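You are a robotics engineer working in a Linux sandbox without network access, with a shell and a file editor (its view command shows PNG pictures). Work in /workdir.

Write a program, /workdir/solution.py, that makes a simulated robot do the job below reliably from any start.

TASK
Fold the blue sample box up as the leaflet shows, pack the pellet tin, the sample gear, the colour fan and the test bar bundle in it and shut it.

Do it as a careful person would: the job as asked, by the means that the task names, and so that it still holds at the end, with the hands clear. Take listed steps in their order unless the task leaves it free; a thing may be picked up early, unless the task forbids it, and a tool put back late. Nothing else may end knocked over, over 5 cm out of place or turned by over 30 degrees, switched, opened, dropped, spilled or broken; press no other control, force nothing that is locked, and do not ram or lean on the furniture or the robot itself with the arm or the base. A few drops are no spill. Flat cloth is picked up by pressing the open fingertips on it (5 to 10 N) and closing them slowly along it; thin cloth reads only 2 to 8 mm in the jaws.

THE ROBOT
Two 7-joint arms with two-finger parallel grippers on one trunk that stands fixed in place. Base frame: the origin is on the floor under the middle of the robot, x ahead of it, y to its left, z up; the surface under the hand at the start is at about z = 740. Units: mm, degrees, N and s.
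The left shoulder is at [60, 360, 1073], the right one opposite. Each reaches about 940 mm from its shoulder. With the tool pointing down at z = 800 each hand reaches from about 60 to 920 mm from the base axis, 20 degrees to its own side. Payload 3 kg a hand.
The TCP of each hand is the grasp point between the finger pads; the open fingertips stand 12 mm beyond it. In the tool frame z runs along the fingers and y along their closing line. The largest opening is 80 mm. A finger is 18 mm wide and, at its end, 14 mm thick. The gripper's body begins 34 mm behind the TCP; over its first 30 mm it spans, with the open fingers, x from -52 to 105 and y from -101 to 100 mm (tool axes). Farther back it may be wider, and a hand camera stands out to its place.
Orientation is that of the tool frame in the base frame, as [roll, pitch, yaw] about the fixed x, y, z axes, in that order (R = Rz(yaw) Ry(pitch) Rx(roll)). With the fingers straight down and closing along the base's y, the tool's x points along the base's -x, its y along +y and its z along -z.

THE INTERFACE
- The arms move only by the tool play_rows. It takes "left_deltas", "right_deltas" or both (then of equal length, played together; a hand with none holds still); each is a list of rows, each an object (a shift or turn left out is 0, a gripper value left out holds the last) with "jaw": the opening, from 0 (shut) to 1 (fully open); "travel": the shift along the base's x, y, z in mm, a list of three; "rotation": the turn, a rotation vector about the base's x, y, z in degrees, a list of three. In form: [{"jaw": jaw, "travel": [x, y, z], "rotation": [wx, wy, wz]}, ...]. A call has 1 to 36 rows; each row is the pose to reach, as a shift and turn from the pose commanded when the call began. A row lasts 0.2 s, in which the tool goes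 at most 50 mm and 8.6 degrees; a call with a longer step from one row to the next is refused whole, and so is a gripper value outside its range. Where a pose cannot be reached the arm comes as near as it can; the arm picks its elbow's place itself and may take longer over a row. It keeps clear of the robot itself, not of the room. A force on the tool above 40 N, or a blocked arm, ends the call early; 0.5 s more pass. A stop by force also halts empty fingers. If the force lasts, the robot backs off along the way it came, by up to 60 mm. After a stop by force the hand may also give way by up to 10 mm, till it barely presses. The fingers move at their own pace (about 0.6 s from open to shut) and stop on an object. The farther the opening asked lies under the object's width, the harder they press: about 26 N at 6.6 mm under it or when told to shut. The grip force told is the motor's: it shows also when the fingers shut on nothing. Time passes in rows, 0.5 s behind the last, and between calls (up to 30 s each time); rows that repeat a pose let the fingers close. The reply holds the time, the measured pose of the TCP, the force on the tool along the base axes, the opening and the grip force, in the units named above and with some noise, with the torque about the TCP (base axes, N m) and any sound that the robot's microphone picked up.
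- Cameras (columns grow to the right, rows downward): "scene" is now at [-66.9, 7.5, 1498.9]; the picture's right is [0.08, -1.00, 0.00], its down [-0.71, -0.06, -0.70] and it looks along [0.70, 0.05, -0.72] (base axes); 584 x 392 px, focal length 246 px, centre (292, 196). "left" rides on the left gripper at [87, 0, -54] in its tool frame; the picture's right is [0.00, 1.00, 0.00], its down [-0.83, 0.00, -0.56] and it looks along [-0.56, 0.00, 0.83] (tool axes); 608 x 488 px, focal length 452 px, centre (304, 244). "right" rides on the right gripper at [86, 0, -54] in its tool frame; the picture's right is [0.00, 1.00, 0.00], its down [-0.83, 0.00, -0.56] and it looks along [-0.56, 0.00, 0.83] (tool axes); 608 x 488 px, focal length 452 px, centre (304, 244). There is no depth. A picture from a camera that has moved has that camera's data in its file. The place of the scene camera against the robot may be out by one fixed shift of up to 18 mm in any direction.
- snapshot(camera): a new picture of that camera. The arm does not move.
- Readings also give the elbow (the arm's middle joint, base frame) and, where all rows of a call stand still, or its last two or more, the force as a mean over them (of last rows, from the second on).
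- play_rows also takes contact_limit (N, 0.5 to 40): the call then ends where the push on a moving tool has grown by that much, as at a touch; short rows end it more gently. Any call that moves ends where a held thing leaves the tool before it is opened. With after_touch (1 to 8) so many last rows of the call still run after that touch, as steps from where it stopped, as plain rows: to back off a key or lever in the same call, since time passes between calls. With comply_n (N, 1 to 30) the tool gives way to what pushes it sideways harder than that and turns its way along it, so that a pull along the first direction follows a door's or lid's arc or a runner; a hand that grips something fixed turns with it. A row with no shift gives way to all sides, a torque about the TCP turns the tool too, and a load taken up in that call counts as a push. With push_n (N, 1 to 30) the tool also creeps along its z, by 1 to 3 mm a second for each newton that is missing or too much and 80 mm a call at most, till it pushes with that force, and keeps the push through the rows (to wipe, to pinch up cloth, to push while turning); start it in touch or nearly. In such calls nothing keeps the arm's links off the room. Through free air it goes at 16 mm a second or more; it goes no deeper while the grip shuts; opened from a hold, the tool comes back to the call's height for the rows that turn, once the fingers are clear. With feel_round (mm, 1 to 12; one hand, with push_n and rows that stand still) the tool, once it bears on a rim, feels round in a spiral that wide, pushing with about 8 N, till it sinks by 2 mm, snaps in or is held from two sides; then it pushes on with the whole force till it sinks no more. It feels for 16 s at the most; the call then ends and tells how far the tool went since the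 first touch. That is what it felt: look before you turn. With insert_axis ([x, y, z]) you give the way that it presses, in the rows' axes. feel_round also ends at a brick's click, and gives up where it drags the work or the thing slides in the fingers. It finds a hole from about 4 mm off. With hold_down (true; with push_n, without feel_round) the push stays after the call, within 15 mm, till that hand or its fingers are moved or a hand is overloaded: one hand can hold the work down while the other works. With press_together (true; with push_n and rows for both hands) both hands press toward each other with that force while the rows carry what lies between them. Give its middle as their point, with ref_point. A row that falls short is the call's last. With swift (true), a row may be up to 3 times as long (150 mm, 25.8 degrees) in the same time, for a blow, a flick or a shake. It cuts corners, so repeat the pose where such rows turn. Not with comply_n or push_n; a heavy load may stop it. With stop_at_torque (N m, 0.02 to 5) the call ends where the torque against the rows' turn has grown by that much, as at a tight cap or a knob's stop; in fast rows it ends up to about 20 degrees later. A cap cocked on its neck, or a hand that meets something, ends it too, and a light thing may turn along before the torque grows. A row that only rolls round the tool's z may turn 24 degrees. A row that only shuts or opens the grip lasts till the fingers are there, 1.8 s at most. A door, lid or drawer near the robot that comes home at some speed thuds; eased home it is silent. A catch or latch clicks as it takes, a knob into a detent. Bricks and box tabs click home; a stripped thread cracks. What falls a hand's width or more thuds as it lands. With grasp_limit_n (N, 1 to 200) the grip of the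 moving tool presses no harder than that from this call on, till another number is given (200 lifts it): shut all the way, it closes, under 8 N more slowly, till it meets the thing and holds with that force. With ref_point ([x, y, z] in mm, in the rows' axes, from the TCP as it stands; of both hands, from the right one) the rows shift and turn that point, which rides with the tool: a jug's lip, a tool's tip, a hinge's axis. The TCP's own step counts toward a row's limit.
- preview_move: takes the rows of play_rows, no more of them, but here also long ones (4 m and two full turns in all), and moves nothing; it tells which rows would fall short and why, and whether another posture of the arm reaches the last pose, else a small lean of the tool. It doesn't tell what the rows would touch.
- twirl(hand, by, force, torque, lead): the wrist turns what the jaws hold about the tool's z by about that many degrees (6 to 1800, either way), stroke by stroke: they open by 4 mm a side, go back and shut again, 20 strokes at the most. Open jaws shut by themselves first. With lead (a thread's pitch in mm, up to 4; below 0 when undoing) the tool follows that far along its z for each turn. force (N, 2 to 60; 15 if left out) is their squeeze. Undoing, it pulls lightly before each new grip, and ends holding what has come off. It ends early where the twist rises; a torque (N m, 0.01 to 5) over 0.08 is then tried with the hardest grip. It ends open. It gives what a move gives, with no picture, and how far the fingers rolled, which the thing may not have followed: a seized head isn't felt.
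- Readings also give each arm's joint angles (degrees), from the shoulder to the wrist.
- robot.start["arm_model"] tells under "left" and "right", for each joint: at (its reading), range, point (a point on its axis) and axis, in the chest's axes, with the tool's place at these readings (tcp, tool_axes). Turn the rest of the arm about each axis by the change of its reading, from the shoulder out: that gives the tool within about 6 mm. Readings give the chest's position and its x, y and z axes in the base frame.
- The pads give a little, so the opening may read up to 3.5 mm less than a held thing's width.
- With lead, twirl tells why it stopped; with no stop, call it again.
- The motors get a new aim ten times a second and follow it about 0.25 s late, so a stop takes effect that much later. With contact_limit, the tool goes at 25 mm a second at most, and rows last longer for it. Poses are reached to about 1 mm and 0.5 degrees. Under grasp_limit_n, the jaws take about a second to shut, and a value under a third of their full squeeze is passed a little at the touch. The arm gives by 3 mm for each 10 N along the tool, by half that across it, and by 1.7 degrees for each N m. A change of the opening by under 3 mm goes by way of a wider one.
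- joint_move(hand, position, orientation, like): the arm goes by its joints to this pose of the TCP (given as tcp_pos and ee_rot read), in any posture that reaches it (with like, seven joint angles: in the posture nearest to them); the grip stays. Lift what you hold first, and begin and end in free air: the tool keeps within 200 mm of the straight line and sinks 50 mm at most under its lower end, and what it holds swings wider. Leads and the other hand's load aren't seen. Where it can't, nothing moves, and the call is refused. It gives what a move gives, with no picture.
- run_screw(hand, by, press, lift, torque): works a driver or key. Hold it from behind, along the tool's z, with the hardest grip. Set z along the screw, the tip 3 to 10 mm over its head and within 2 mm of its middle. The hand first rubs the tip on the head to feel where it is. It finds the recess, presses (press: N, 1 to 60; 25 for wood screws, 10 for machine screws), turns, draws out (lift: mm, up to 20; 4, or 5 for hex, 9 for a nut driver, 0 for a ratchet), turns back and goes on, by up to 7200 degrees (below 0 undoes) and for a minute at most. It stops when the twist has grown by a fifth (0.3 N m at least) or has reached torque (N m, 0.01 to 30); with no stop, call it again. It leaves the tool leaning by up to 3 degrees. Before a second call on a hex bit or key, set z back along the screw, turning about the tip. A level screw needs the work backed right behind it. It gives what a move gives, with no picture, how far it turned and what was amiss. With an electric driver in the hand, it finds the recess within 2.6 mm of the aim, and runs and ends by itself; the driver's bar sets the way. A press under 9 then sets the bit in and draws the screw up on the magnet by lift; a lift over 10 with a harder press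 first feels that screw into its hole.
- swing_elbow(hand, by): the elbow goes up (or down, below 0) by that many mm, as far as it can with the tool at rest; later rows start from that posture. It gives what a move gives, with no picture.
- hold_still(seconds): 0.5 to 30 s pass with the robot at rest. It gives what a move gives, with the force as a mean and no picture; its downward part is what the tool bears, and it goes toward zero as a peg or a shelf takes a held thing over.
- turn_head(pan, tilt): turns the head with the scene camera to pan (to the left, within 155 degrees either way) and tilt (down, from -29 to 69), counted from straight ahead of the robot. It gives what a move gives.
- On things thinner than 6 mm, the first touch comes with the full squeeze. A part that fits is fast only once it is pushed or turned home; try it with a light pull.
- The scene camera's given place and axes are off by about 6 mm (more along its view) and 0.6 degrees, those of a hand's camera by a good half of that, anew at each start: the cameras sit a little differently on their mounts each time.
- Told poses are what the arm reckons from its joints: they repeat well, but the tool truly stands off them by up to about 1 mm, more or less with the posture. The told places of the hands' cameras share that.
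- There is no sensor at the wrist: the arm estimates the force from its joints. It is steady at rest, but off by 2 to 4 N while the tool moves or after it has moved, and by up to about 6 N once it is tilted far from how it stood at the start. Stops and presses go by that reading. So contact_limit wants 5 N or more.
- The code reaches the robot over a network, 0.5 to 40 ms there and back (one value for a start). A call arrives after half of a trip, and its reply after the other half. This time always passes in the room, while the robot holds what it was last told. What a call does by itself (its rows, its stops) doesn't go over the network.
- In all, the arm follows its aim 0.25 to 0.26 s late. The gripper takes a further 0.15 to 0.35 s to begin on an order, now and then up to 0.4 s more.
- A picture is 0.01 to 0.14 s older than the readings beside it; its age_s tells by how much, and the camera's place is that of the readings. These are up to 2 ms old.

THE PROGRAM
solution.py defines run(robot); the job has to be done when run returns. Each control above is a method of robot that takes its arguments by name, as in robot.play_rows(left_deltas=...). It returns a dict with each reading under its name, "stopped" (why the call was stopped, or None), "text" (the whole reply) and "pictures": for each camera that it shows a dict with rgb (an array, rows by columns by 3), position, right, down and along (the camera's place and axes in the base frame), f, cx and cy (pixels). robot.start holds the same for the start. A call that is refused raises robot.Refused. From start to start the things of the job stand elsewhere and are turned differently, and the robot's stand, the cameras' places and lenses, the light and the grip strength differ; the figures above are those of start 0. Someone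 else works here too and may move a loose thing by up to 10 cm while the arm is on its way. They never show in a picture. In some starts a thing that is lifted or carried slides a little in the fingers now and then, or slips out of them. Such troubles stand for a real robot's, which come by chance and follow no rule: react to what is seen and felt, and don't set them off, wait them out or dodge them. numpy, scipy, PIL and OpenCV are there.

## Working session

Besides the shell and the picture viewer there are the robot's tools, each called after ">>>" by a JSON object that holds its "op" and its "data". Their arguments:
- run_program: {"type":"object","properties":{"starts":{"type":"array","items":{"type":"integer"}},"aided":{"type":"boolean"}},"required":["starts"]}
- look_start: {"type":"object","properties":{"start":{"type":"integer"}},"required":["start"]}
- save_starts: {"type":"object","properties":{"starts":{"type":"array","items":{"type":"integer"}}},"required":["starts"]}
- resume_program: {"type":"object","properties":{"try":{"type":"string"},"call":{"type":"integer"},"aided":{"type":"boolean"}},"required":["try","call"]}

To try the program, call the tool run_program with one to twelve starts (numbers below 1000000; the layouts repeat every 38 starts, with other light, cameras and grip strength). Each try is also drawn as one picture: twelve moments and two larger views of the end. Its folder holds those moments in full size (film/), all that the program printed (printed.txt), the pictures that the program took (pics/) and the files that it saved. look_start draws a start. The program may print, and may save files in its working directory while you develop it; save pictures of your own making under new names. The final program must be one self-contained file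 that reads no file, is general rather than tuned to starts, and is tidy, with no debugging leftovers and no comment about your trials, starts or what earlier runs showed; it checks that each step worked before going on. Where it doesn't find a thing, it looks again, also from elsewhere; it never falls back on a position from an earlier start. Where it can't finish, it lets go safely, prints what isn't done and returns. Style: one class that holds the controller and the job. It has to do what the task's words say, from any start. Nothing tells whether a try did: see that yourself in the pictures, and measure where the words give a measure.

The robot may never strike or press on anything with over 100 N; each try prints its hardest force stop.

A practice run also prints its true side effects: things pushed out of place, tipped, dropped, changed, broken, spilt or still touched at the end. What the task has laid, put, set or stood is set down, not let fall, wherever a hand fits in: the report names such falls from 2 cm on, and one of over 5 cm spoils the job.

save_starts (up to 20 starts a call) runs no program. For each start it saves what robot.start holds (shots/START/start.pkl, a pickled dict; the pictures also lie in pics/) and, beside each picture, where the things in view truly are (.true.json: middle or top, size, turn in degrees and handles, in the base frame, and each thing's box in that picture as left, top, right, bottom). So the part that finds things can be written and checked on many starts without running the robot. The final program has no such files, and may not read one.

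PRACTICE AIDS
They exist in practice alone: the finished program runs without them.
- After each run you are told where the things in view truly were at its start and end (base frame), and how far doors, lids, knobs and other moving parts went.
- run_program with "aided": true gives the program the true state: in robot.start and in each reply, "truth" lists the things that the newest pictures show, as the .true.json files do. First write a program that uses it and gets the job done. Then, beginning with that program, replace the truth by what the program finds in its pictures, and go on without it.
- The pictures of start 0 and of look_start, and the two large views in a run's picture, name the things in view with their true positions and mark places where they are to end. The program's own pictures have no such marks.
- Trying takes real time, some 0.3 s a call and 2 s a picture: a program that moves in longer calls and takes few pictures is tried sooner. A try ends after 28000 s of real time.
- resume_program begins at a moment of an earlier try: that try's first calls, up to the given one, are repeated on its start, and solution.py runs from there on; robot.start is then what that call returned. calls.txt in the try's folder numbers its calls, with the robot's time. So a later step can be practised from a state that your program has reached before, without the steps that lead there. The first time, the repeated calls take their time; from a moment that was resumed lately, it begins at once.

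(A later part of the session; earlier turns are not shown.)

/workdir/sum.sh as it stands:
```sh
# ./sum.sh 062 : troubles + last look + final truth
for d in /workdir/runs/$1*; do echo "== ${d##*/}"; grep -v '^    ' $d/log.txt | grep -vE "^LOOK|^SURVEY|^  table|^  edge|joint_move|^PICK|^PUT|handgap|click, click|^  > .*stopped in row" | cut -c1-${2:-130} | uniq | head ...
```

>>> {"op": "run_program", "data": {"starts": [118,119,120,121,122,123,124,125,126,130,134,138], "aided": true}}

```text
start 118: the program ran to its end; ended at 860 s after 387 calls; force stops 0; side effects: none; picture: runs/088_start118/film.png
truly, at the start (base frame, mm): blue sample box middle [537.0, -134.0, 741.0], turned 4.0 degrees; pellet tin middle [824.0, -393.0, 749.0], turned 66.0 degrees; blue sample box inside top [537.0, -133.0, 743.0], turned 4.0 degrees; sample gear middle [562.0, -463.0, 748.0], turned 61.0 degrees; colour fan middle [523.0, 295.0, 748.0], turned -147.0 degrees; test bar bundle middle [815.0, 240.0, 748.0], turned -10.0 degrees; blue sample box right lid wing middle [628.0, 95.0, 741.0], turned to 0.0 degrees (shut 90.0, open 0.0); blue sample box lid flap middle [515.0, 186.0, 741.0], turned to 0.0 degrees (shut 90.0, open 0.0); blue sample box lid middle [522.0, 84.0, 741.0], turned to 0.0 degrees (shut 90.0, open 0.0); blue sample box right back ear middle [646.0, -15.0, 741.0], turned to 0.0 degrees (shut 90.0, open 0.0); blue sample box back wall middle [529.0, -22.0, 741.0], turned to -0.0 degrees (shut 90.0, open 0.0); blue sample box left lid wing middle [415.0, 80.0, 741.0], turned to 0.0 degrees (shut 90.0, open 0.0); blue sample box inner wall middle [549.0, -304.0, 741.0], turned to -0.0 degrees (shut 90.0, open 0.0); leaflet middle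 [885.0, -11.0, 873.0], turned -84.0 degrees; blue sample box wall top middle [547.0, -275.0, 741.0], turned to -0.0 degrees (shut 90.0, open 0.0); blue sample box front wall middle [545.0, -246.0, 741.0], turned to -0.0 degrees (shut 90.0, open 0.0)
truly, at the end (base frame, mm): blue sample box inside top [521.0, 5.0, 743.0], turned 3.0 degrees
truly, parts that move: blue sample box right lid wing turns from 90 (shut) to 0 (open) degrees: 0 at the start, -0.1 to 160.5 on the way, 95.2 at the end; blue sample box lid flap turns from 90 (shut) to 0 (open) degrees: 0 at the start, -0.3 to 102.5 on the way, 85 at the end; blue sample box lid turns from 90 (shut) to 0 (open) degrees: 0 at the start, -2.5 to 94.6 on the way, 94.6 at the end; blue sample box right back ear turns from 90 (shut) to 0 (open) degrees: 0 at the start, -54.9 to 159.9 on the way, 89.6 at the end; blue sample box back wall turns from 90 (shut) to 0 (open) degrees: -0 at the start, -0.7 to 90.6 on the way, 87.7 at the end; blue sample box left lid wing turns from 90 (shut) to 0 (open) degrees: 0 at the start, -0.1 to 161.7 on the way, 96.1 at the end; blue sample box inner wall turns from 90 (shut) to 0 (open) degrees: -0 at the start, -0 to 110.9 on the way, 91.1 at the end; blue sample box wall top turns from 90 (shut) to 0 (open) degrees: -0 at the start, -0 to 99 on the way, 88.3 at the end

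start 119: the program ran to its end; ended at 857 s after 399 calls; force stops 0; side effects: none; picture: runs/088_start119/film.png
truly, at the start (base frame, mm): blue sample box middle [676.0, 50.0, 741.0], turned 12.0 degrees; pellet tin middle [772.0, -244.0, 749.0], turned -164.0 degrees; blue sample box inside top [675.0, 51.0, 743.0], turned 12.0 degrees; sample gear middle [666.0, -222.0, 748.0], turned 27.0 degrees; colour fan middle [768.0, 486.0, 748.0], turned 109.0 degrees; test bar bundle middle [836.0, 597.0, 748.0], turned 138.0 degrees; blue sample box left front ear middle [584.0, -85.0, 741.0], turned to -0.0 degrees (shut 90.0, open 0.0); blue sample box left side middle [561.0, 25.0, 741.0], turned to 0.0 degrees (shut 90.0, open 0.0); blue sample box left back ear middle [538.0, 135.0, 741.0], turned to 0.0 degrees (shut 90.0, open 0.0); blue sample box front wall middle [699.0, -60.0, 741.0], turned to -0.0 degrees (shut 90.0, open 0.0); blue sample box wall top middle [705.0, -88.0, 741.0], turned to -0.0 degrees (shut 90.0, open 0.0); blue sample box inner wall middle [711.0, -116.0, 741.0], turned to -0.0 degrees (shut 90.0, open 0.0); blue sample box back wall middle [652.0, 160.0, 741.0], turned to -0.0 degrees (shut 90.0, open 0.0); blue sample box left lid wing middle [525.0, 245.0, 741.0], turned to 0.0 degrees (shut 90.0, open 0.0); blue sample box right front ear middle [813.0, -36.0, 741.0], turned to -0.0 degrees (shut 90.0, open 0.0)
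truly, at the end (base frame, mm): blue sample box middle [594.0, 14.0, 741.0], turned 2.0 degrees
truly, parts that move: blue sample box left front ear turns from 90 (shut) to 0 (open) degrees: -0 at the start, -52.8 to 157.3 on the way, 89.6 at the end; blue sample box left side turns from 90 (shut) to 0 (open) degrees: 0 at the start, -0.4 to 154.4 on the way, 89.7 at the end; blue sample box left back ear turns from 90 (shut) to 0 (open) degrees: 0 at the start, -57.7 to 158.1 on the way, 89.6 at the end; blue sample box front wall turns from 90 (shut) to 0 (open) degrees: -0 at the start, -0.3 to 90.5 on the way, 89.4 at the end; blue sample box wall top turns from 90 (shut) to 0 (open) degrees: -0 at the start, -0.1 to 98.8 on the way, 88.5 at the end; blue sample box inner wall turns from 90 (shut) to 0 (open) degrees: -0 at the start, -0 to 109.7 on the way, 90.7 at the end; blue sample box back wall turns from 90 (shut) to 0 (open) degrees: -0 at the start, -1.4 to 90.6 on the way, 87.7 at the end; blue sample box left lid wing turns from 90 (shut) to 0 (open) degrees: 0 at the start, -0.5 to 163.7 on the way, 97.4 at the end

start 120: the program ran to its end; ended at 870 s after 399 calls; force stops 0; side effects: none; picture: runs/088_start120/film.png
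truly, at the start (base frame, mm): blue sample box middle [547.0, -63.0, 741.0], turned 3.0 degrees; pellet tin middle [521.0, -315.0, 749.0], turned 54.0 degrees; blue sample box inside top [547.0, -61.0, 743.0], turned 3.0 degrees; sample gear middle [773.0, -352.0, 748.0], turned 128.0 degrees; colour fan middle [566.0, 366.0, 748.0], turned -92.0 degrees; test bar bundle middle [706.0, 271.0, 748.0], turned -68.0 degrees; blue sample box left front ear middle [436.0, -181.0, 741.0], turned to -0.0 degrees (shut 90.0, open 0.0); blue sample box wall top middle [554.0, -204.0, 741.0], turned to -0.0 degrees (shut 90.0, open 0.0); blue sample box inner wall middle [555.0, -232.0, 741.0], turned to -0.0 degrees (shut 90.0, open 0.0); blue sample box front wall middle [553.0, -175.0, 741.0], turned to -0.0 degrees (shut 90.0, open 0.0); blue sample box lid middle [536.0, 156.0, 741.0], turned to 0.0 degrees (shut 90.0, open 0.0); blue sample box right lid wing middle [643.0, 165.0, 741.0], turned to 0.0 degrees (shut 90.0, open 0.0); blue sample box left side middle [430.0, -68.0, 741.0], turned to 0.0 degrees (shut 90.0, open 0.0); blue sample box lid flap middle [531.0, 259.0, 741.0], turned to 0.0 degrees (shut 90.0, open 0.0); blue sample box back wall middle [541.0, 49.0, 741.0], turned to -0.0 degrees (shut 90.0, open 0.0); blue sample box right back ear middle [658.0, 55.0, 741.0], turned to 0.0 degrees (shut 90.0, open 0.0)
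truly, at the end (base frame, mm): blue sample box middle [553.0, 9.0, 741.0], turned 2.0 degrees; blue sample box inside top [553.0, 11.0, 743.0], turned 2.0 degrees
truly, parts that move: blue sample box left front ear turns from 90 (shut) to 0 (open) degrees: -0 at the start, -53 to 155.1 on the way, 89.6 at the end; blue sample box wall top turns from 90 (shut) to 0 (open) degrees: -0 at the start, -0.1 to 99.1 on the way, 88.8 at the end; blue sample box inner wall turns from 90 (shut) to 0 (open) degrees: -0 at the start, -0 to 110.1 on the way, 90.4 at the end; blue sample box front wall turns from 90 (shut) to 0 (open) degrees: -0 at the start, -0 to 90.5 on the way, 89.4 at the end; blue sample box lid turns from 90 (shut) to 0 (open) degrees: 0 at the start, -2.5 to 94.6 on the way, 94.6 at the end; blue sample box right lid wing turns from 90 (shut) to 0 (open) degrees: 0 at the start, -0.1 to 161.2 on the way, 95.8 at the end; blue sample box left side turns from 90 (shut) to 0 (open) degrees: 0 at the start, 0 to 154.2 on the way, 89.7 at the end; blue sample box lid flap turns from 90 (shut) to 0 (open) degrees: 0 at the start, -0.8 to 104.2 on the way, 85.1 at the end

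start 121: the program ran to its end; ended at 864 s after 389 calls; force stops 0; side effects: none; picture: runs/088_start121/film.png
truly, at the start (base frame, mm): blue sample box middle [620.0, -88.0, 741.0], turned 1.0 degrees; pellet tin middle [486.0, -382.0, 749.0], turned -44.0 degrees; blue sample box inside top [620.0, -86.0, 743.0], turned 1.0 degrees; sample gear middle [640.0, -356.0, 748.0], turned -96.0 degrees; colour fan middle [443.0, 110.0, 748.0], turned 88.0 degrees; test bar bundle middle [722.0, 321.0, 748.0], turned 169.0 degrees; blue sample box left front ear middle [505.0, -202.0, 741.0], turned to -0.0 degrees (shut 90.0, open 0.0); blue sample box wall top middle [623.0, -229.0, 741.0], turned to -0.0 degrees (shut 90.0, open 0.0); blue sample box left side middle [503.0, -90.0, 741.0], turned to 0.0 degrees (shut 90.0, open 0.0); blue sample box inner wall middle [623.0, -257.0, 741.0], turned to -0.0 degrees (shut 90.0, open 0.0); blue sample box front wall middle [622.0, -200.0, 741.0], turned to -0.0 degrees (shut 90.0, open 0.0); blue sample box left lid wing middle [510.0, 133.0, 741.0], turned to 0.0 degrees (shut 90.0, open 0.0); blue sample box left back ear middle [501.0, 22.0, 741.0], turned to 0.0 degrees (shut 90.0, open 0.0); blue sample box lid middle [617.0, 131.0, 741.0], turned to 0.0 degrees (shut 90.0, open 0.0); blue sample box back wall middle [618.0, 24.0, 741.0], turned to -0.0 degrees (shut 90.0, open 0.0); blue sample box lid flap middle [615.0, 234.0, 741.0], turned to 0.0 degrees (shut 90.0, open 0.0)
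truly, at the end (base frame, mm): blue sample box inside top [520.0, 10.0, 743.0], turned 1.0 degrees
truly, parts that move: blue sample box left front ear turns from 90 (shut) to 0 (open) degrees: -0 at the start, -52.7 to 155.5 on the way, 89.6 at the end; blue sample box wall top turns from 90 (shut) to 0 (open) degrees: -0 at the start, -0 to 98.2 on the way, 88.6 at the end; blue sample box left side turns from 90 (shut) to 0 (open) degrees: 0 at the start, 0 to 154.6 on the way, 89.7 at the end; blue sample box inner wall turns from 90 (shut) to 0 (open) degrees: -0 at the start, -0 to 109.4 on the way, 90.6 at the end; blue sample box front wall turns from 90 (shut) to 0 (open) degrees: -0 at the start, -0.5 to 90.5 on the way, 89.4 at the end; blue sample box left lid wing turns from 90 (shut) to 0 (open) degrees: 0 at the start, 0 to 162.3 on the way, 96.6 at the end; blue sample box left back ear turns from 90 (shut) to 0 (open) degrees: 0 at the start, -58.3 to 158.1 on the way, 90.5 at the end; blue sample box lid turns from 90 (shut) to 0 (open) degrees: 0 at the start, -2.5 to 94.5 on the way, 94.5 at the end

start 122: the program ran to its end; ended at 869 s after 406 calls; force stops 0; side effects: none; picture: runs/088_start122/film.png
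truly, at the start (base frame, mm): blue sample box middle [711.0, -86.0, 741.0], turned 26.0 degrees; pellet tin middle [655.0, -440.0, 749.0], turned -33.0 degrees; blue sample box inside top [710.0, -84.0, 743.0], turned 26.0 degrees; sample gear middle [520.0, -111.0, 748.0], turned 172.0 degrees; colour fan middle [563.0, 302.0, 748.0], turned 101.0 degrees; test bar bundle middle [704.0, 340.0, 748.0], turned -67.0 degrees; blue sample box left front ear middle [655.0, -238.0, 741.0], turned to -0.0 degrees (shut 90.0, open 0.0); blue sample box left side middle [605.0, -137.0, 741.0], turned to 0.0 degrees (shut 90.0, open 0.0); blue sample box wall top middle [772.0, -213.0, 741.0], turned to -0.0 degrees (shut 90.0, open 0.0); blue sample box inner wall middle [785.0, -238.0, 741.0], turned to 0.0 degrees (shut 90.0, open 0.0); blue sample box front wall middle [760.0, -187.0, 741.0], turned to -0.0 degrees (shut 90.0, open 0.0); blue sample box lid flap middle [570.0, 204.0, 741.0], turned to 0.0 degrees (shut 90.0, open 0.0); blue sample box lid middle [615.0, 112.0, 741.0], turned to 0.0 degrees (shut 90.0, open 0.0); blue sample box left back ear middle [557.0, -36.0, 741.0], turned to 0.0 degrees (shut 90.0, open 0.0); blue sample box left lid wing middle [517.0, 68.0, 741.0], turned to 0.0 degrees (shut 90.0, open 0.0); blue sample box right lid wing middle [709.0, 161.0, 741.0], turned to 0.0 degrees (shut 90.0, open 0.0)
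truly, at the end (base frame, mm): blue sample box middle [596.0, 1.0, 741.0], turned 3.0 degrees
truly, parts that move: blue sample box left front ear turns from 90 (shut) to 0 (open) degrees: -0 at the start, -53.1 to 154 on the way, 89.6 at the end; blue sample box left side turns from 90 (shut) to 0 (open) degrees: 0 at the start, -0.1 to 154.5 on the way, 89.7 at the end; blue sample box wall top turns from 90 (shut) to 0 (open) degrees: -0 at the start, -0.1 to 98.4 on the way, 88.9 at the end; blue sample box inner wall turns from 90 (shut) to 0 (open) degrees: 0 at the start, 0 to 108.3 on the way, 90.3 at the end; blue sample box front wall turns from 90 (shut) to 0 (open) degrees: -0 at the start, -0 to 90.5 on the way, 89.4 at the end; blue sample box lid flap turns from 90 (shut) to 0 (open) degrees: 0 at the start, -0.4 to 102.6 on the way, 85.1 at the end; blue sample box lid turns from 90 (shut) to 0 (open) degrees: 0 at the start, -2.5 to 94.6 on the way, 94.6 at the end; blue sample box left back ear turns from 90 (shut) to 0 (open) degrees: 0 at the start, -57.9 to 157.9 on the way, 89.8 at the end

start 123: the program ran to its end; ended at 875 s after 412 calls; force stops 0; side effects: none; picture: runs/088_start123/film.png
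truly, at the start (base frame, mm): blue sample box middle [683.0, -86.0, 741.0], turned 24.0 degrees; pellet tin middle [716.0, -361.0, 749.0], turned -139.0 degrees; blue sample box inside top [683.0, -84.0, 743.0], turned 24.0 degrees; sample gear middle [567.0, -322.0, 748.0], turned -53.0 degrees; colour fan middle [649.0, 307.0, 748.0], turned 152.0 degrees; test bar bundle middle [795.0, 356.0, 748.0], turned -128.0 degrees; blue sample box left front ear middle [623.0, -236.0, 741.0], turned to -0.0 degrees (shut 90.0, open 0.0); blue sample box left side middle [576.0, -134.0, 741.0], turned to -0.0 degrees (shut 90.0, open 0.0); blue sample box lid flap middle [552.0, 208.0, 741.0], turned to 0.0 degrees (shut 90.0, open 0.0); blue sample box left lid wing middle [495.0, 73.0, 741.0], turned to 0.0 degrees (shut 90.0, open 0.0); blue sample box lid middle [594.0, 114.0, 741.0], turned to 0.0 degrees (shut 90.0, open 0.0); blue sample box left back ear middle [531.0, -32.0, 741.0], turned to 0.0 degrees (shut 90.0, open 0.0); blue sample box front wall middle [729.0, -188.0, 741.0], turned to -0.0 degrees (shut 90.0, open 0.0); blue sample box wall top middle [741.0, -215.0, 741.0], turned to -0.0 degrees (shut 90.0, open 0.0); blue sample box inner wall middle [753.0, -241.0, 741.0], turned to 0.0 degrees (shut 90.0, open 0.0); blue sample box right lid wing middle [690.0, 161.0, 741.0], turned to 0.0 degrees (shut 90.0, open 0.0)
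truly, at the end (base frame, mm): 
truly, parts that move: blue sample box left front ear turns from 90 (shut) to 0 (open) degrees: -0 at the start, -52.8 to 156.3 on the way, 89.6 at the end; blue sample box left side turns from 90 (shut) to 0 (open) degrees: -0 at the start, -0.4 to 154.1 on the way, 89.7 at the end; blue sample box lid flap turns from 90 (shut) to 0 (open) degrees: 0 at the start, -0.5 to 102.8 on the way, 85.4 at the end; blue sample box left lid wing turns from 90 (shut) to 0 (open) degrees: 0 at the start, -0.8 to 162.4 on the way, 96.6 at the end; blue sample box lid turns from 90 (shut) to 0 (open) degrees: 0 at the start, -2.5 to 94.4 on the way, 94.4 at the end; blue sample box left back ear turns from 90 (shut) to 0 (open) degrees: 0 at the start, -56.8 to 160.3 on the way, 92.1 at the end; blue sample box front wall turns from 90 (shut) to 0 (open) degrees: -0 at the start, -0 to 90.5 on the way, 89.5 at the end; blue sample box wall top turns from 90 (shut) to 0 (open) degrees: -0 at the start, -0.1 to 98.4 on the way, 84.4 at the end

start 124: the program ran to its end; ended at 923 s after 427 calls; force stops 2, the hardest at 40 N; side effects: none; picture: runs/088_start124/film.png
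truly, at the start (base frame, mm): blue sample box middle [583.0, 99.0, 741.0], turned -14.0 degrees; pellet tin middle [485.0, -324.0, 749.0], turned 6.0 degrees; blue sample box inside top [583.0, 100.0, 743.0], turned -14.0 degrees; sample gear middle [624.0, -179.0, 748.0], turned -3.0 degrees; colour fan middle [647.0, 529.0, 748.0], turned 80.0 degrees; test bar bundle middle [457.0, 423.0, 748.0], turned 100.0 degrees; blue sample box inner wall middle [541.0, -66.0, 741.0], turned to -0.0 degrees (shut 90.0, open 0.0); blue sample box wall top middle [548.0, -38.0, 741.0], turned to -0.0 degrees (shut 90.0, open 0.0); blue sample box front wall middle [555.0, -10.0, 741.0], turned to -0.0 degrees (shut 90.0, open 0.0); blue sample box left lid wing middle [534.0, 341.0, 741.0], turned to 0.0 degrees (shut 90.0, open 0.0); blue sample box lid middle [637.0, 311.0, 741.0], turned to 0.0 degrees (shut 90.0, open 0.0); blue sample box right front ear middle [669.0, -39.0, 741.0], turned to -0.0 degrees (shut 90.0, open 0.0); blue sample box left back ear middle [497.0, 236.0, 741.0], turned to 0.0 degrees (shut 90.0, open 0.0); blue sample box lid flap middle [662.0, 411.0, 741.0], turned to 0.0 degrees (shut 90.0, open 0.0); blue sample box back wall middle [610.0, 208.0, 741.0], turned to -0.0 degrees (shut 90.0, open 0.0); blue sample box left front ear middle [442.0, 18.0, 741.0], turned to -0.0 degrees (shut 90.0, open 0.0)
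truly, at the end (base frame, mm): blue sample box middle [509.0, 11.0, 741.0], turned 0.0 degrees; blue sample box inside top [509.0, 13.0, 743.0], turned 0.0 degrees
truly, parts that move: blue sample box inner wall turns from 90 (shut) to 0 (open) degrees: -0 at the start, -0 to 113.9 on the way, 91.7 at the end; blue sample box wall top turns from 90 (shut) to 0 (open) degrees: -0 at the start, -0.1 to 99.3 on the way, 87.5 at the end; blue sample box front wall turns from 90 (shut) to 0 (open) degrees: -0 at the start, -0 to 90.5 on the way, 89.4 at the end; blue sample box left lid wing turns from 90 (shut) to 0 (open) degrees: 0 at the start, -0.1 to 161.7 on the way, 96.2 at the end; blue sample box lid turns from 90 (shut) to 0 (open) degrees: 0 at the start, -2.5 to 94.6 on the way, 94.6 at the end; blue sample box right front ear turns from 90 (shut) to 0 (open) degrees: -0 at the start, -56 to 156.9 on the way, 89.6 at the end; blue sample box left back ear turns from 90 (shut) to 0 (open) degrees: 0 at the start, -58.8 to 158.8 on the way, 89.9 at the end; blue sample box lid flap turns from 90 (shut) to 0 (open) degrees: 0 at the start, 0 to 103.4 on the way, 85.1 at the end

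start 125: the program ran to its end; ended at 925 s after 425 calls; force stops 0; side effects: none; picture: runs/088_start125/film.png
truly, at the start (base frame, mm): blue sample box middle [584.0, 9.0, 741.0], turned 31.0 degrees; pellet tin middle [445.0, -248.0, 749.0], turned 164.0 degrees; blue sample box inside top [583.0, 10.0, 743.0], turned 31.0 degrees; sample gear middle [767.0, -270.0, 748.0], turned 157.0 degrees; colour fan middle [509.0, 440.0, 748.0], turned -145.0 degrees; test bar bundle middle [769.0, 454.0, 748.0], turned -90.0 degrees; blue sample box left front ear middle [541.0, -148.0, 741.0], turned to -0.0 degrees (shut 90.0, open 0.0); blue sample box inner wall middle [671.0, -137.0, 741.0], turned to 0.0 degrees (shut 90.0, open 0.0); blue sample box wall top middle [656.0, -112.0, 741.0], turned to -0.0 degrees (shut 90.0, open 0.0); blue sample box front wall middle [641.0, -88.0, 741.0], turned to -0.0 degrees (shut 90.0, open 0.0); blue sample box right lid wing middle [562.0, 255.0, 741.0], turned to 0.0 degrees (shut 90.0, open 0.0); blue sample box lid flap middle [419.0, 285.0, 741.0], turned to 0.0 degrees (shut 90.0, open 0.0); blue sample box left side middle [483.0, -51.0, 741.0], turned to -0.0 degrees (shut 90.0, open 0.0); blue sample box lid middle [472.0, 197.0, 741.0], turned to 0.0 degrees (shut 90.0, open 0.0); blue sample box right back ear middle [627.0, 165.0, 741.0], turned to 0.0 degrees (shut 90.0, open 0.0); blue sample box right front ear middle [742.0, -28.0, 741.0], turned to -0.0 degrees (shut 90.0, open 0.0)
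truly, at the end (base frame, mm): 
truly, parts that move: blue sample box left front ear turns from 90 (shut) to 0 (open) degrees: -0 at the start, -52.2 to 156.2 on the way, 89.6 at the end; blue sample box inner wall turns from 90 (shut) to 0 (open) degrees: 0 at the start, 0 to 110.1 on the way, 91.1 at the end; blue sample box wall top turns from 90 (shut) to 0 (open) degrees: -0 at the start, -0 to 98.9 on the way, 88.1 at the end; blue sample box front wall turns from 90 (shut) to 0 (open) degrees: -0 at the start, -0.5 to 90.5 on the way, 89.4 at the end; blue sample box right lid wing turns from 90 (shut) to 0 (open) degrees: 0 at the start, -0.1 to 161.3 on the way, 95.9 at the end; blue sample box lid flap turns from 90 (shut) to 0 (open) degrees: 0 at the start, 0 to 103.7 on the way, 85.1 at the end; blue sample box left side turns from 90 (shut) to 0 (open) degrees: -0 at the start, -0 to 154.3 on the way, 89.6 at the end; blue sample box lid turns from 90 (shut) to 0 (open) degrees: 0 at the start, -2.5 to 94.6 on the way, 94.6 at the end

start 126: the program ran to its end; ended at 834 s after 381 calls; force stops 0; side effects: none; picture: runs/088_start126/film.png
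truly, at the start (base frame, mm): blue sample box middle [558.0, 20.0, 741.0], turned 7.0 degrees; pellet tin middle [603.0, -330.0, 749.0], turned -19.0 degrees; blue sample box inside top [558.0, 22.0, 743.0], turned 7.0 degrees; sample gear middle [857.0, -206.0, 748.0], turned -154.0 degrees; colour fan middle [733.0, 462.0, 748.0], turned 65.0 degrees; test bar bundle middle [495.0, 426.0, 748.0], turned -66.0 degrees; blue sample box lid middle [532.0, 238.0, 741.0], turned to 0.0 degrees (shut 90.0, open 0.0); blue sample box lid flap middle [520.0, 340.0, 741.0], turned to 0.0 degrees (shut 90.0, open 0.0); blue sample box right lid wing middle [637.0, 254.0, 741.0], turned to 0.0 degrees (shut 90.0, open 0.0); blue sample box inner wall middle [579.0, -148.0, 741.0], turned to -0.0 degrees (shut 90.0, open 0.0); blue sample box wall top middle [575.0, -120.0, 741.0], turned to -0.0 degrees (shut 90.0, open 0.0); blue sample box left lid wing middle [425.0, 228.0, 741.0], turned to 0.0 degrees (shut 90.0, open 0.0); blue sample box left front ear middle [456.0, -105.0, 741.0], turned to -0.0 degrees (shut 90.0, open 0.0); blue sample box front wall middle [572.0, -91.0, 741.0], turned to -0.0 degrees (shut 90.0, open 0.0); blue sample box back wall middle [545.0, 132.0, 741.0], turned to -0.0 degrees (shut 90.0, open 0.0); blue sample box right back ear middle [661.0, 145.0, 741.0], turned to 0.0 degrees (shut 90.0, open 0.0)
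truly, at the end (base frame, mm): blue sample box inside top [549.0, 13.0, 743.0], turned 1.0 degrees
truly, parts that move: blue sample box lid turns from 90 (shut) to 0 (open) degrees: 0 at the start, -2.5 to 94.6 on the way, 94.6 at the end; blue sample box lid flap turns from 90 (shut) to 0 (open) degrees: 0 at the start, -0.3 to 104 on the way, 85.1 at the end; blue sample box right lid wing turns from 90 (shut) to 0 (open) degrees: 0 at the start, -0.1 to 162.3 on the way, 96.4 at the end; blue sample box inner wall turns from 90 (shut) to 0 (open) degrees: -0 at the start, -0 to 109.4 on the way, 91 at the end; blue sample box wall top turns from 90 (shut) to 0 (open) degrees: -0 at the start, -0.1 to 99.4 on the way, 88.2 at the end; blue sample box left lid wing turns from 90 (shut) to 0 (open) degrees: 0 at the start, -0.2 to 162.4 on the way, 96.5 at the end; blue sample box left front ear turns from 90 (shut) to 0 (open) degrees: -0 at the start, -52.6 to 157.2 on the way, 89.6 at the end; blue sample box front wall turns from 90 (shut) to 0 (open) degrees: -0 at the start, -0 to 90.5 on the way, 89.4 at the end

start 130: the program ran to its end; ended at 911 s after 417 calls; force stops 0; side effects: none; picture: runs/088_start130/film.png
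truly, at the start (base frame, mm): blue sample box middle [503.0, 162.0, 741.0], turned -6.0 degrees; pellet tin middle [438.0, -263.0, 749.0], turned -120.0 degrees; blue sample box inside top [503.0, 164.0, 743.0], turned -6.0 degrees; sample gear middle [527.0, -122.0, 748.0], turned -50.0 degrees; colour fan middle [693.0, 517.0, 748.0], turned 134.0 degrees; test bar bundle middle [574.0, 603.0, 748.0], turned -99.0 degrees; blue sample box lid middle [527.0, 380.0, 741.0], turned to 0.0 degrees (shut 90.0, open 0.0); blue sample box right lid wing middle [634.0, 371.0, 741.0], turned to 0.0 degrees (shut 90.0, open 0.0); blue sample box lid flap middle [539.0, 482.0, 741.0], turned to 0.0 degrees (shut 90.0, open 0.0); blue sample box back wall middle [515.0, 274.0, 741.0], turned to -0.0 degrees (shut 90.0, open 0.0); blue sample box left lid wing middle [422.0, 395.0, 741.0], turned to 0.0 degrees (shut 90.0, open 0.0); blue sample box right back ear middle [632.0, 260.0, 741.0], turned to 0.0 degrees (shut 90.0, open 0.0); blue sample box inner wall middle [484.0, -6.0, 741.0], turned to -0.0 degrees (shut 90.0, open 0.0); blue sample box wall top middle [487.0, 22.0, 741.0], turned to -0.0 degrees (shut 90.0, open 0.0); blue sample box front wall middle [490.0, 50.0, 741.0], turned to -0.0 degrees (shut 90.0, open 0.0); blue sample box right front ear middle [607.0, 37.0, 741.0], turned to -0.0 degrees (shut 90.0, open 0.0)
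truly, at the end (base frame, mm): blue sample box middle [473.0, 12.0, 741.0], turned 0.0 degrees
truly, parts that move: blue sample box lid turns from 90 (shut) to 0 (open) degrees: 0 at the start, -2.5 to 94.6 on the way, 94.6 at the end; blue sample box right lid wing turns from 90 (shut) to 0 (open) degrees: 0 at the start, 0 to 162.6 on the way, 96.7 at the end; blue sample box lid flap turns from 90 (shut) to 0 (open) degrees: 0 at the start, -0.5 to 105.8 on the way, 85.1 at the end; blue sample box back wall turns from 90 (shut) to 0 (open) degrees: -0 at the start, -1.1 to 90.6 on the way, 87.7 at the end; blue sample box left lid wing turns from 90 (shut) to 0 (open) degrees: 0 at the start, 0 to 163 on the way, 97 at the end; blue sample box right back ear turns from 90 (shut) to 0 (open) degrees: 0 at the start, -54.6 to 158.1 on the way, 89.5 at the end; blue sample box inner wall turns from 90 (shut) to 0 (open) degrees: -0 at the start, -0 to 109.3 on the way, 90.7 at the end; blue sample box wall top turns from 90 (shut) to 0 (open) degrees: -0 at the start, -0.1 to 98.8 on the way, 88.5 at the end

start 134: the program ran to its end; ended at 953 s after 434 calls; force stops 0; side effects: none; picture: runs/088_start134/film.png
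truly, at the start (base frame, mm): blue sample box middle [528.0, -47.0, 741.0], turned 22.0 degrees; pellet tin middle [401.0, -338.0, 749.0], turned -4.0 degrees; blue sample box inside top [528.0, -45.0, 743.0], turned 22.0 degrees; sample gear middle [726.0, -288.0, 748.0], turned 17.0 degrees; colour fan middle [470.0, 399.0, 748.0], turned -13.0 degrees; test bar bundle middle [556.0, 316.0, 748.0], turned -135.0 degrees; blue sample box left front ear middle [461.0, -195.0, 741.0], turned to -0.0 degrees (shut 90.0, open 0.0); blue sample box wall top middle [581.0, -178.0, 741.0], turned to -0.0 degrees (shut 90.0, open 0.0); blue sample box front wall middle [570.0, -151.0, 741.0], turned to -0.0 degrees (shut 90.0, open 0.0); blue sample box inner wall middle [591.0, -204.0, 741.0], turned to 0.0 degrees (shut 90.0, open 0.0); blue sample box left side middle [419.0, -91.0, 741.0], turned to 0.0 degrees (shut 90.0, open 0.0); blue sample box right lid wing middle [545.0, 199.0, 741.0], turned to 0.0 degrees (shut 90.0, open 0.0); leaflet middle [809.0, 132.0, 873.0], turned -88.0 degrees; blue sample box right front ear middle [679.0, -108.0, 741.0], turned to -0.0 degrees (shut 90.0, open 0.0); blue sample box left back ear middle [378.0, 13.0, 741.0], turned to 0.0 degrees (shut 90.0, open 0.0); blue sample box lid flap middle [409.0, 252.0, 741.0], turned to 0.0 degrees (shut 90.0, open 0.0)
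truly, at the end (base frame, mm): blue sample box middle [462.0, 17.0, 741.0], turned 4.0 degrees
truly, parts that move: blue sample box left front ear turns from 90 (shut) to 0 (open) degrees: -0 at the start, -52.2 to 156.3 on the way, 89.6 at the end; blue sample box wall top turns from 90 (shut) to 0 (open) degrees: -0 at the start, -0.1 to 97.6 on the way, 88.2 at the end; blue sample box front wall turns from 90 (shut) to 0 (open) degrees: -0 at the start, -0 to 91.1 on the way, 89.4 at the end; blue sample box inner wall turns from 90 (shut) to 0 (open) degrees: 0 at the start, -1.6 to 111.1 on the way, 91 at the end; blue sample box left side turns from 90 (shut) to 0 (open) degrees: 0 at the start, 0 to 154.3 on the way, 89.6 at the end; blue sample box right lid wing turns from 90 (shut) to 0 (open) degrees: 0 at the start, -0.1 to 161.4 on the way, 95.9 at the end; blue sample box right front ear turns from 90 (shut) to 0 (open) degrees: -0 at the start, -57.9 to 159 on the way, 89.6 at the end; blue sample box left back ear turns from 90 (shut) to 0 (open) degrees: 0 at the start, -57.5 to 158.2 on the way, 89.5 at the end

start 138: the program ran to its end; ended at 909 s after 416 calls; force stops 0; side effects: none; picture: runs/088_start138/film.png
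truly, at the start (base frame, mm): blue sample box middle [458.0, 84.0, 741.0], turned 13.0 degrees; pellet tin middle [481.0, -213.0, 749.0], turned -60.0 degrees; blue sample box inside top [457.0, 86.0, 743.0], turned 13.0 degrees; sample gear middle [675.0, -157.0, 748.0], turned 7.0 degrees; colour fan middle [500.0, 512.0, 748.0], turned -85.0 degrees; test bar bundle middle [602.0, 352.0, 748.0], turned -154.0 degrees; blue sample box right lid wing middle [514.0, 324.0, 741.0], turned to 0.0 degrees (shut 90.0, open 0.0); blue sample box lid middle [410.0, 298.0, 741.0], turned to 0.0 degrees (shut 90.0, open 0.0); blue sample box lid flap middle [388.0, 398.0, 741.0], turned to 0.0 degrees (shut 90.0, open 0.0); blue sample box right back ear middle [548.0, 218.0, 741.0], turned to 0.0 degrees (shut 90.0, open 0.0); blue sample box back wall middle [433.0, 194.0, 741.0], turned to -0.0 degrees (shut 90.0, open 0.0); blue sample box left lid wing middle [305.0, 278.0, 741.0], turned to 0.0 degrees (shut 90.0, open 0.0); blue sample box right front ear middle [596.0, 0.0, 741.0], turned to -0.0 degrees (shut 90.0, open 0.0); blue sample box inner wall middle [494.0, -82.0, 741.0], turned to 0.0 degrees (shut 90.0, open 0.0); blue sample box wall top middle [488.0, -54.0, 741.0], turned to -0.0 degrees (shut 90.0, open 0.0); blue sample box front wall middle [482.0, -26.0, 741.0], turned to -0.0 degrees (shut 90.0, open 0.0)
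truly, at the end (base frame, mm): blue sample box middle [461.0, 14.0, 741.0], turned 2.0 degrees
truly, parts that move: blue sample box right lid wing turns from 90 (shut) to 0 (open) degrees: 0 at the start, -0.1 to 161.3 on the way, 95.9 at the end; blue sample box lid turns from 90 (shut) to 0 (open) degrees: 0 at the start, -2.5 to 94.6 on the way, 94.6 at the end; blue sample box lid flap turns from 90 (shut) to 0 (open) degrees: 0 at the start, -0.7 to 103 on the way, 85.1 at the end; blue sample box right back ear turns from 90 (shut) to 0 (open) degrees: 0 at the start, -54.6 to 159.4 on the way, 89.5 at the end; blue sample box back wall turns from 90 (shut) to 0 (open) degrees: -0 at the start, -0.8 to 90.6 on the way, 87.7 at the end; blue sample box left lid wing turns from 90 (shut) to 0 (open) degrees: 0 at the start, -0.1 to 161.9 on the way, 96.3 at the end; blue sample box right front ear turns from 90 (shut) to 0 (open) degrees: -0 at the start, -57.5 to 157.7 on the way, 89.6 at the end; blue sample box inner wall turns from 90 (shut) to 0 (open) degrees: 0 at the start, 0 to 109.6 on the way, 90.8 at the end
```

```bash
cd /workdir && ./sum.sh 088 | grep -v '^[0-9]*:' | grep -v "^ NS" | cut -c1-120; for d in runs/088*; do echo $(grep "LOOK.*back wall" $d/log.txt | grep -o " BW=[-0-9/]*\( LID=[-0-9/]*\)\?"); done; grep -h LOOK runs/088*/log.txt | grep -o "q0\.[0-9]*" | sort | head -5 | tr '\n' ' '
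```

```text
== 088_start118
The box is folded, packed and shut.
== 088_start119
The box is folded, packed and shut.
== 088_start120
The box is folded, packed and shut.
== 088_start121
The box is folded, packed and shut.
== 088_start122
The box is folded, packed and shut.
== 088_start123
Interrupted: the finger didn't meet the card's edge
The box is folded, packed and shut.
== 088_start124
Interrupted: stopped in row 5 (right hand): the force on the tool passed its limit at 40 N (the readings are from after 
Interrupted: stopped in row 6 (right hand): the force on the tool passed its limit at 40 N (the readings are from after 
Interrupted: stopped in row 7 (left hand): the held thing left the tool; the commanded pose is now the measured one
The box is folded, packed and shut.
== 088_start125
Interrupted: stopped in row 28 (right hand): the held thing left the tool; the commanded pose is now the measured one
Interrupted: stopped in row 12 (right hand): the held thing left the tool; the commanded pose is now the measured one
The box is folded, packed and shut.
== 088_start126
The box is folded, packed and shut.
== 088_start130
The box is folded, packed and shut.
== 088_start134
Interrupted: stopped in row 12 (right hand): the held thing left the tool; the commanded pose is now the measured one
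The box is folded, packed and shut.
== 088_start138
The box is folded, packed and shut.
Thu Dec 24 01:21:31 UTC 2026
BW=30/-0 BW=36/38
BW=31/-0 BW=39/39
BW=31/0 BW=38/39
BW=30/-0 BW=39/39
BW=32/-0 BW=38/38
BW=32/-0 BW=39/40
BW=30/-0 BW=39/39
BW=31/0 BW=37/38
BW=31/30 BW=38/39
BW=30/-0 BW=38/38
BW=31/0 BW=39/39
BW=30/0 BW=39/39
q0.62 q0.65 q0.66 q0.67 q0.68 
```

```bash
cd /workdir && ./b.sh && cp final.py final_088.py && cp -r src src_088; wc -l final.py src/*.py; ls runs | tail -20; cat b.sh
```

```text
  1130 final.py
   137 src/a_head.py
   165 src/b_motion.py
   100 src/d_vision.py
    78 src/e_room.py
    94 src/f_look.py
   186 src/g_items.py
   282 src/h_fold.py
    88 src/i_job.py
  2260 total
085_start111
085_start112
085_start114
085_start115
085_start116
085_start117
086_start114
087_start114
088_start118
088_start119
088_start120
088_start121
088_start122
088_start123
088_start124
088_start125
088_start126
088_start130
088_start134
088_start138
cd /workdir; cat src/*.py > final.py; cat final.py dev.py $1 > solution.py; python -m pyflakes final.py 2>/dev/null; python -c "import solution" && rm -f log.txt
```

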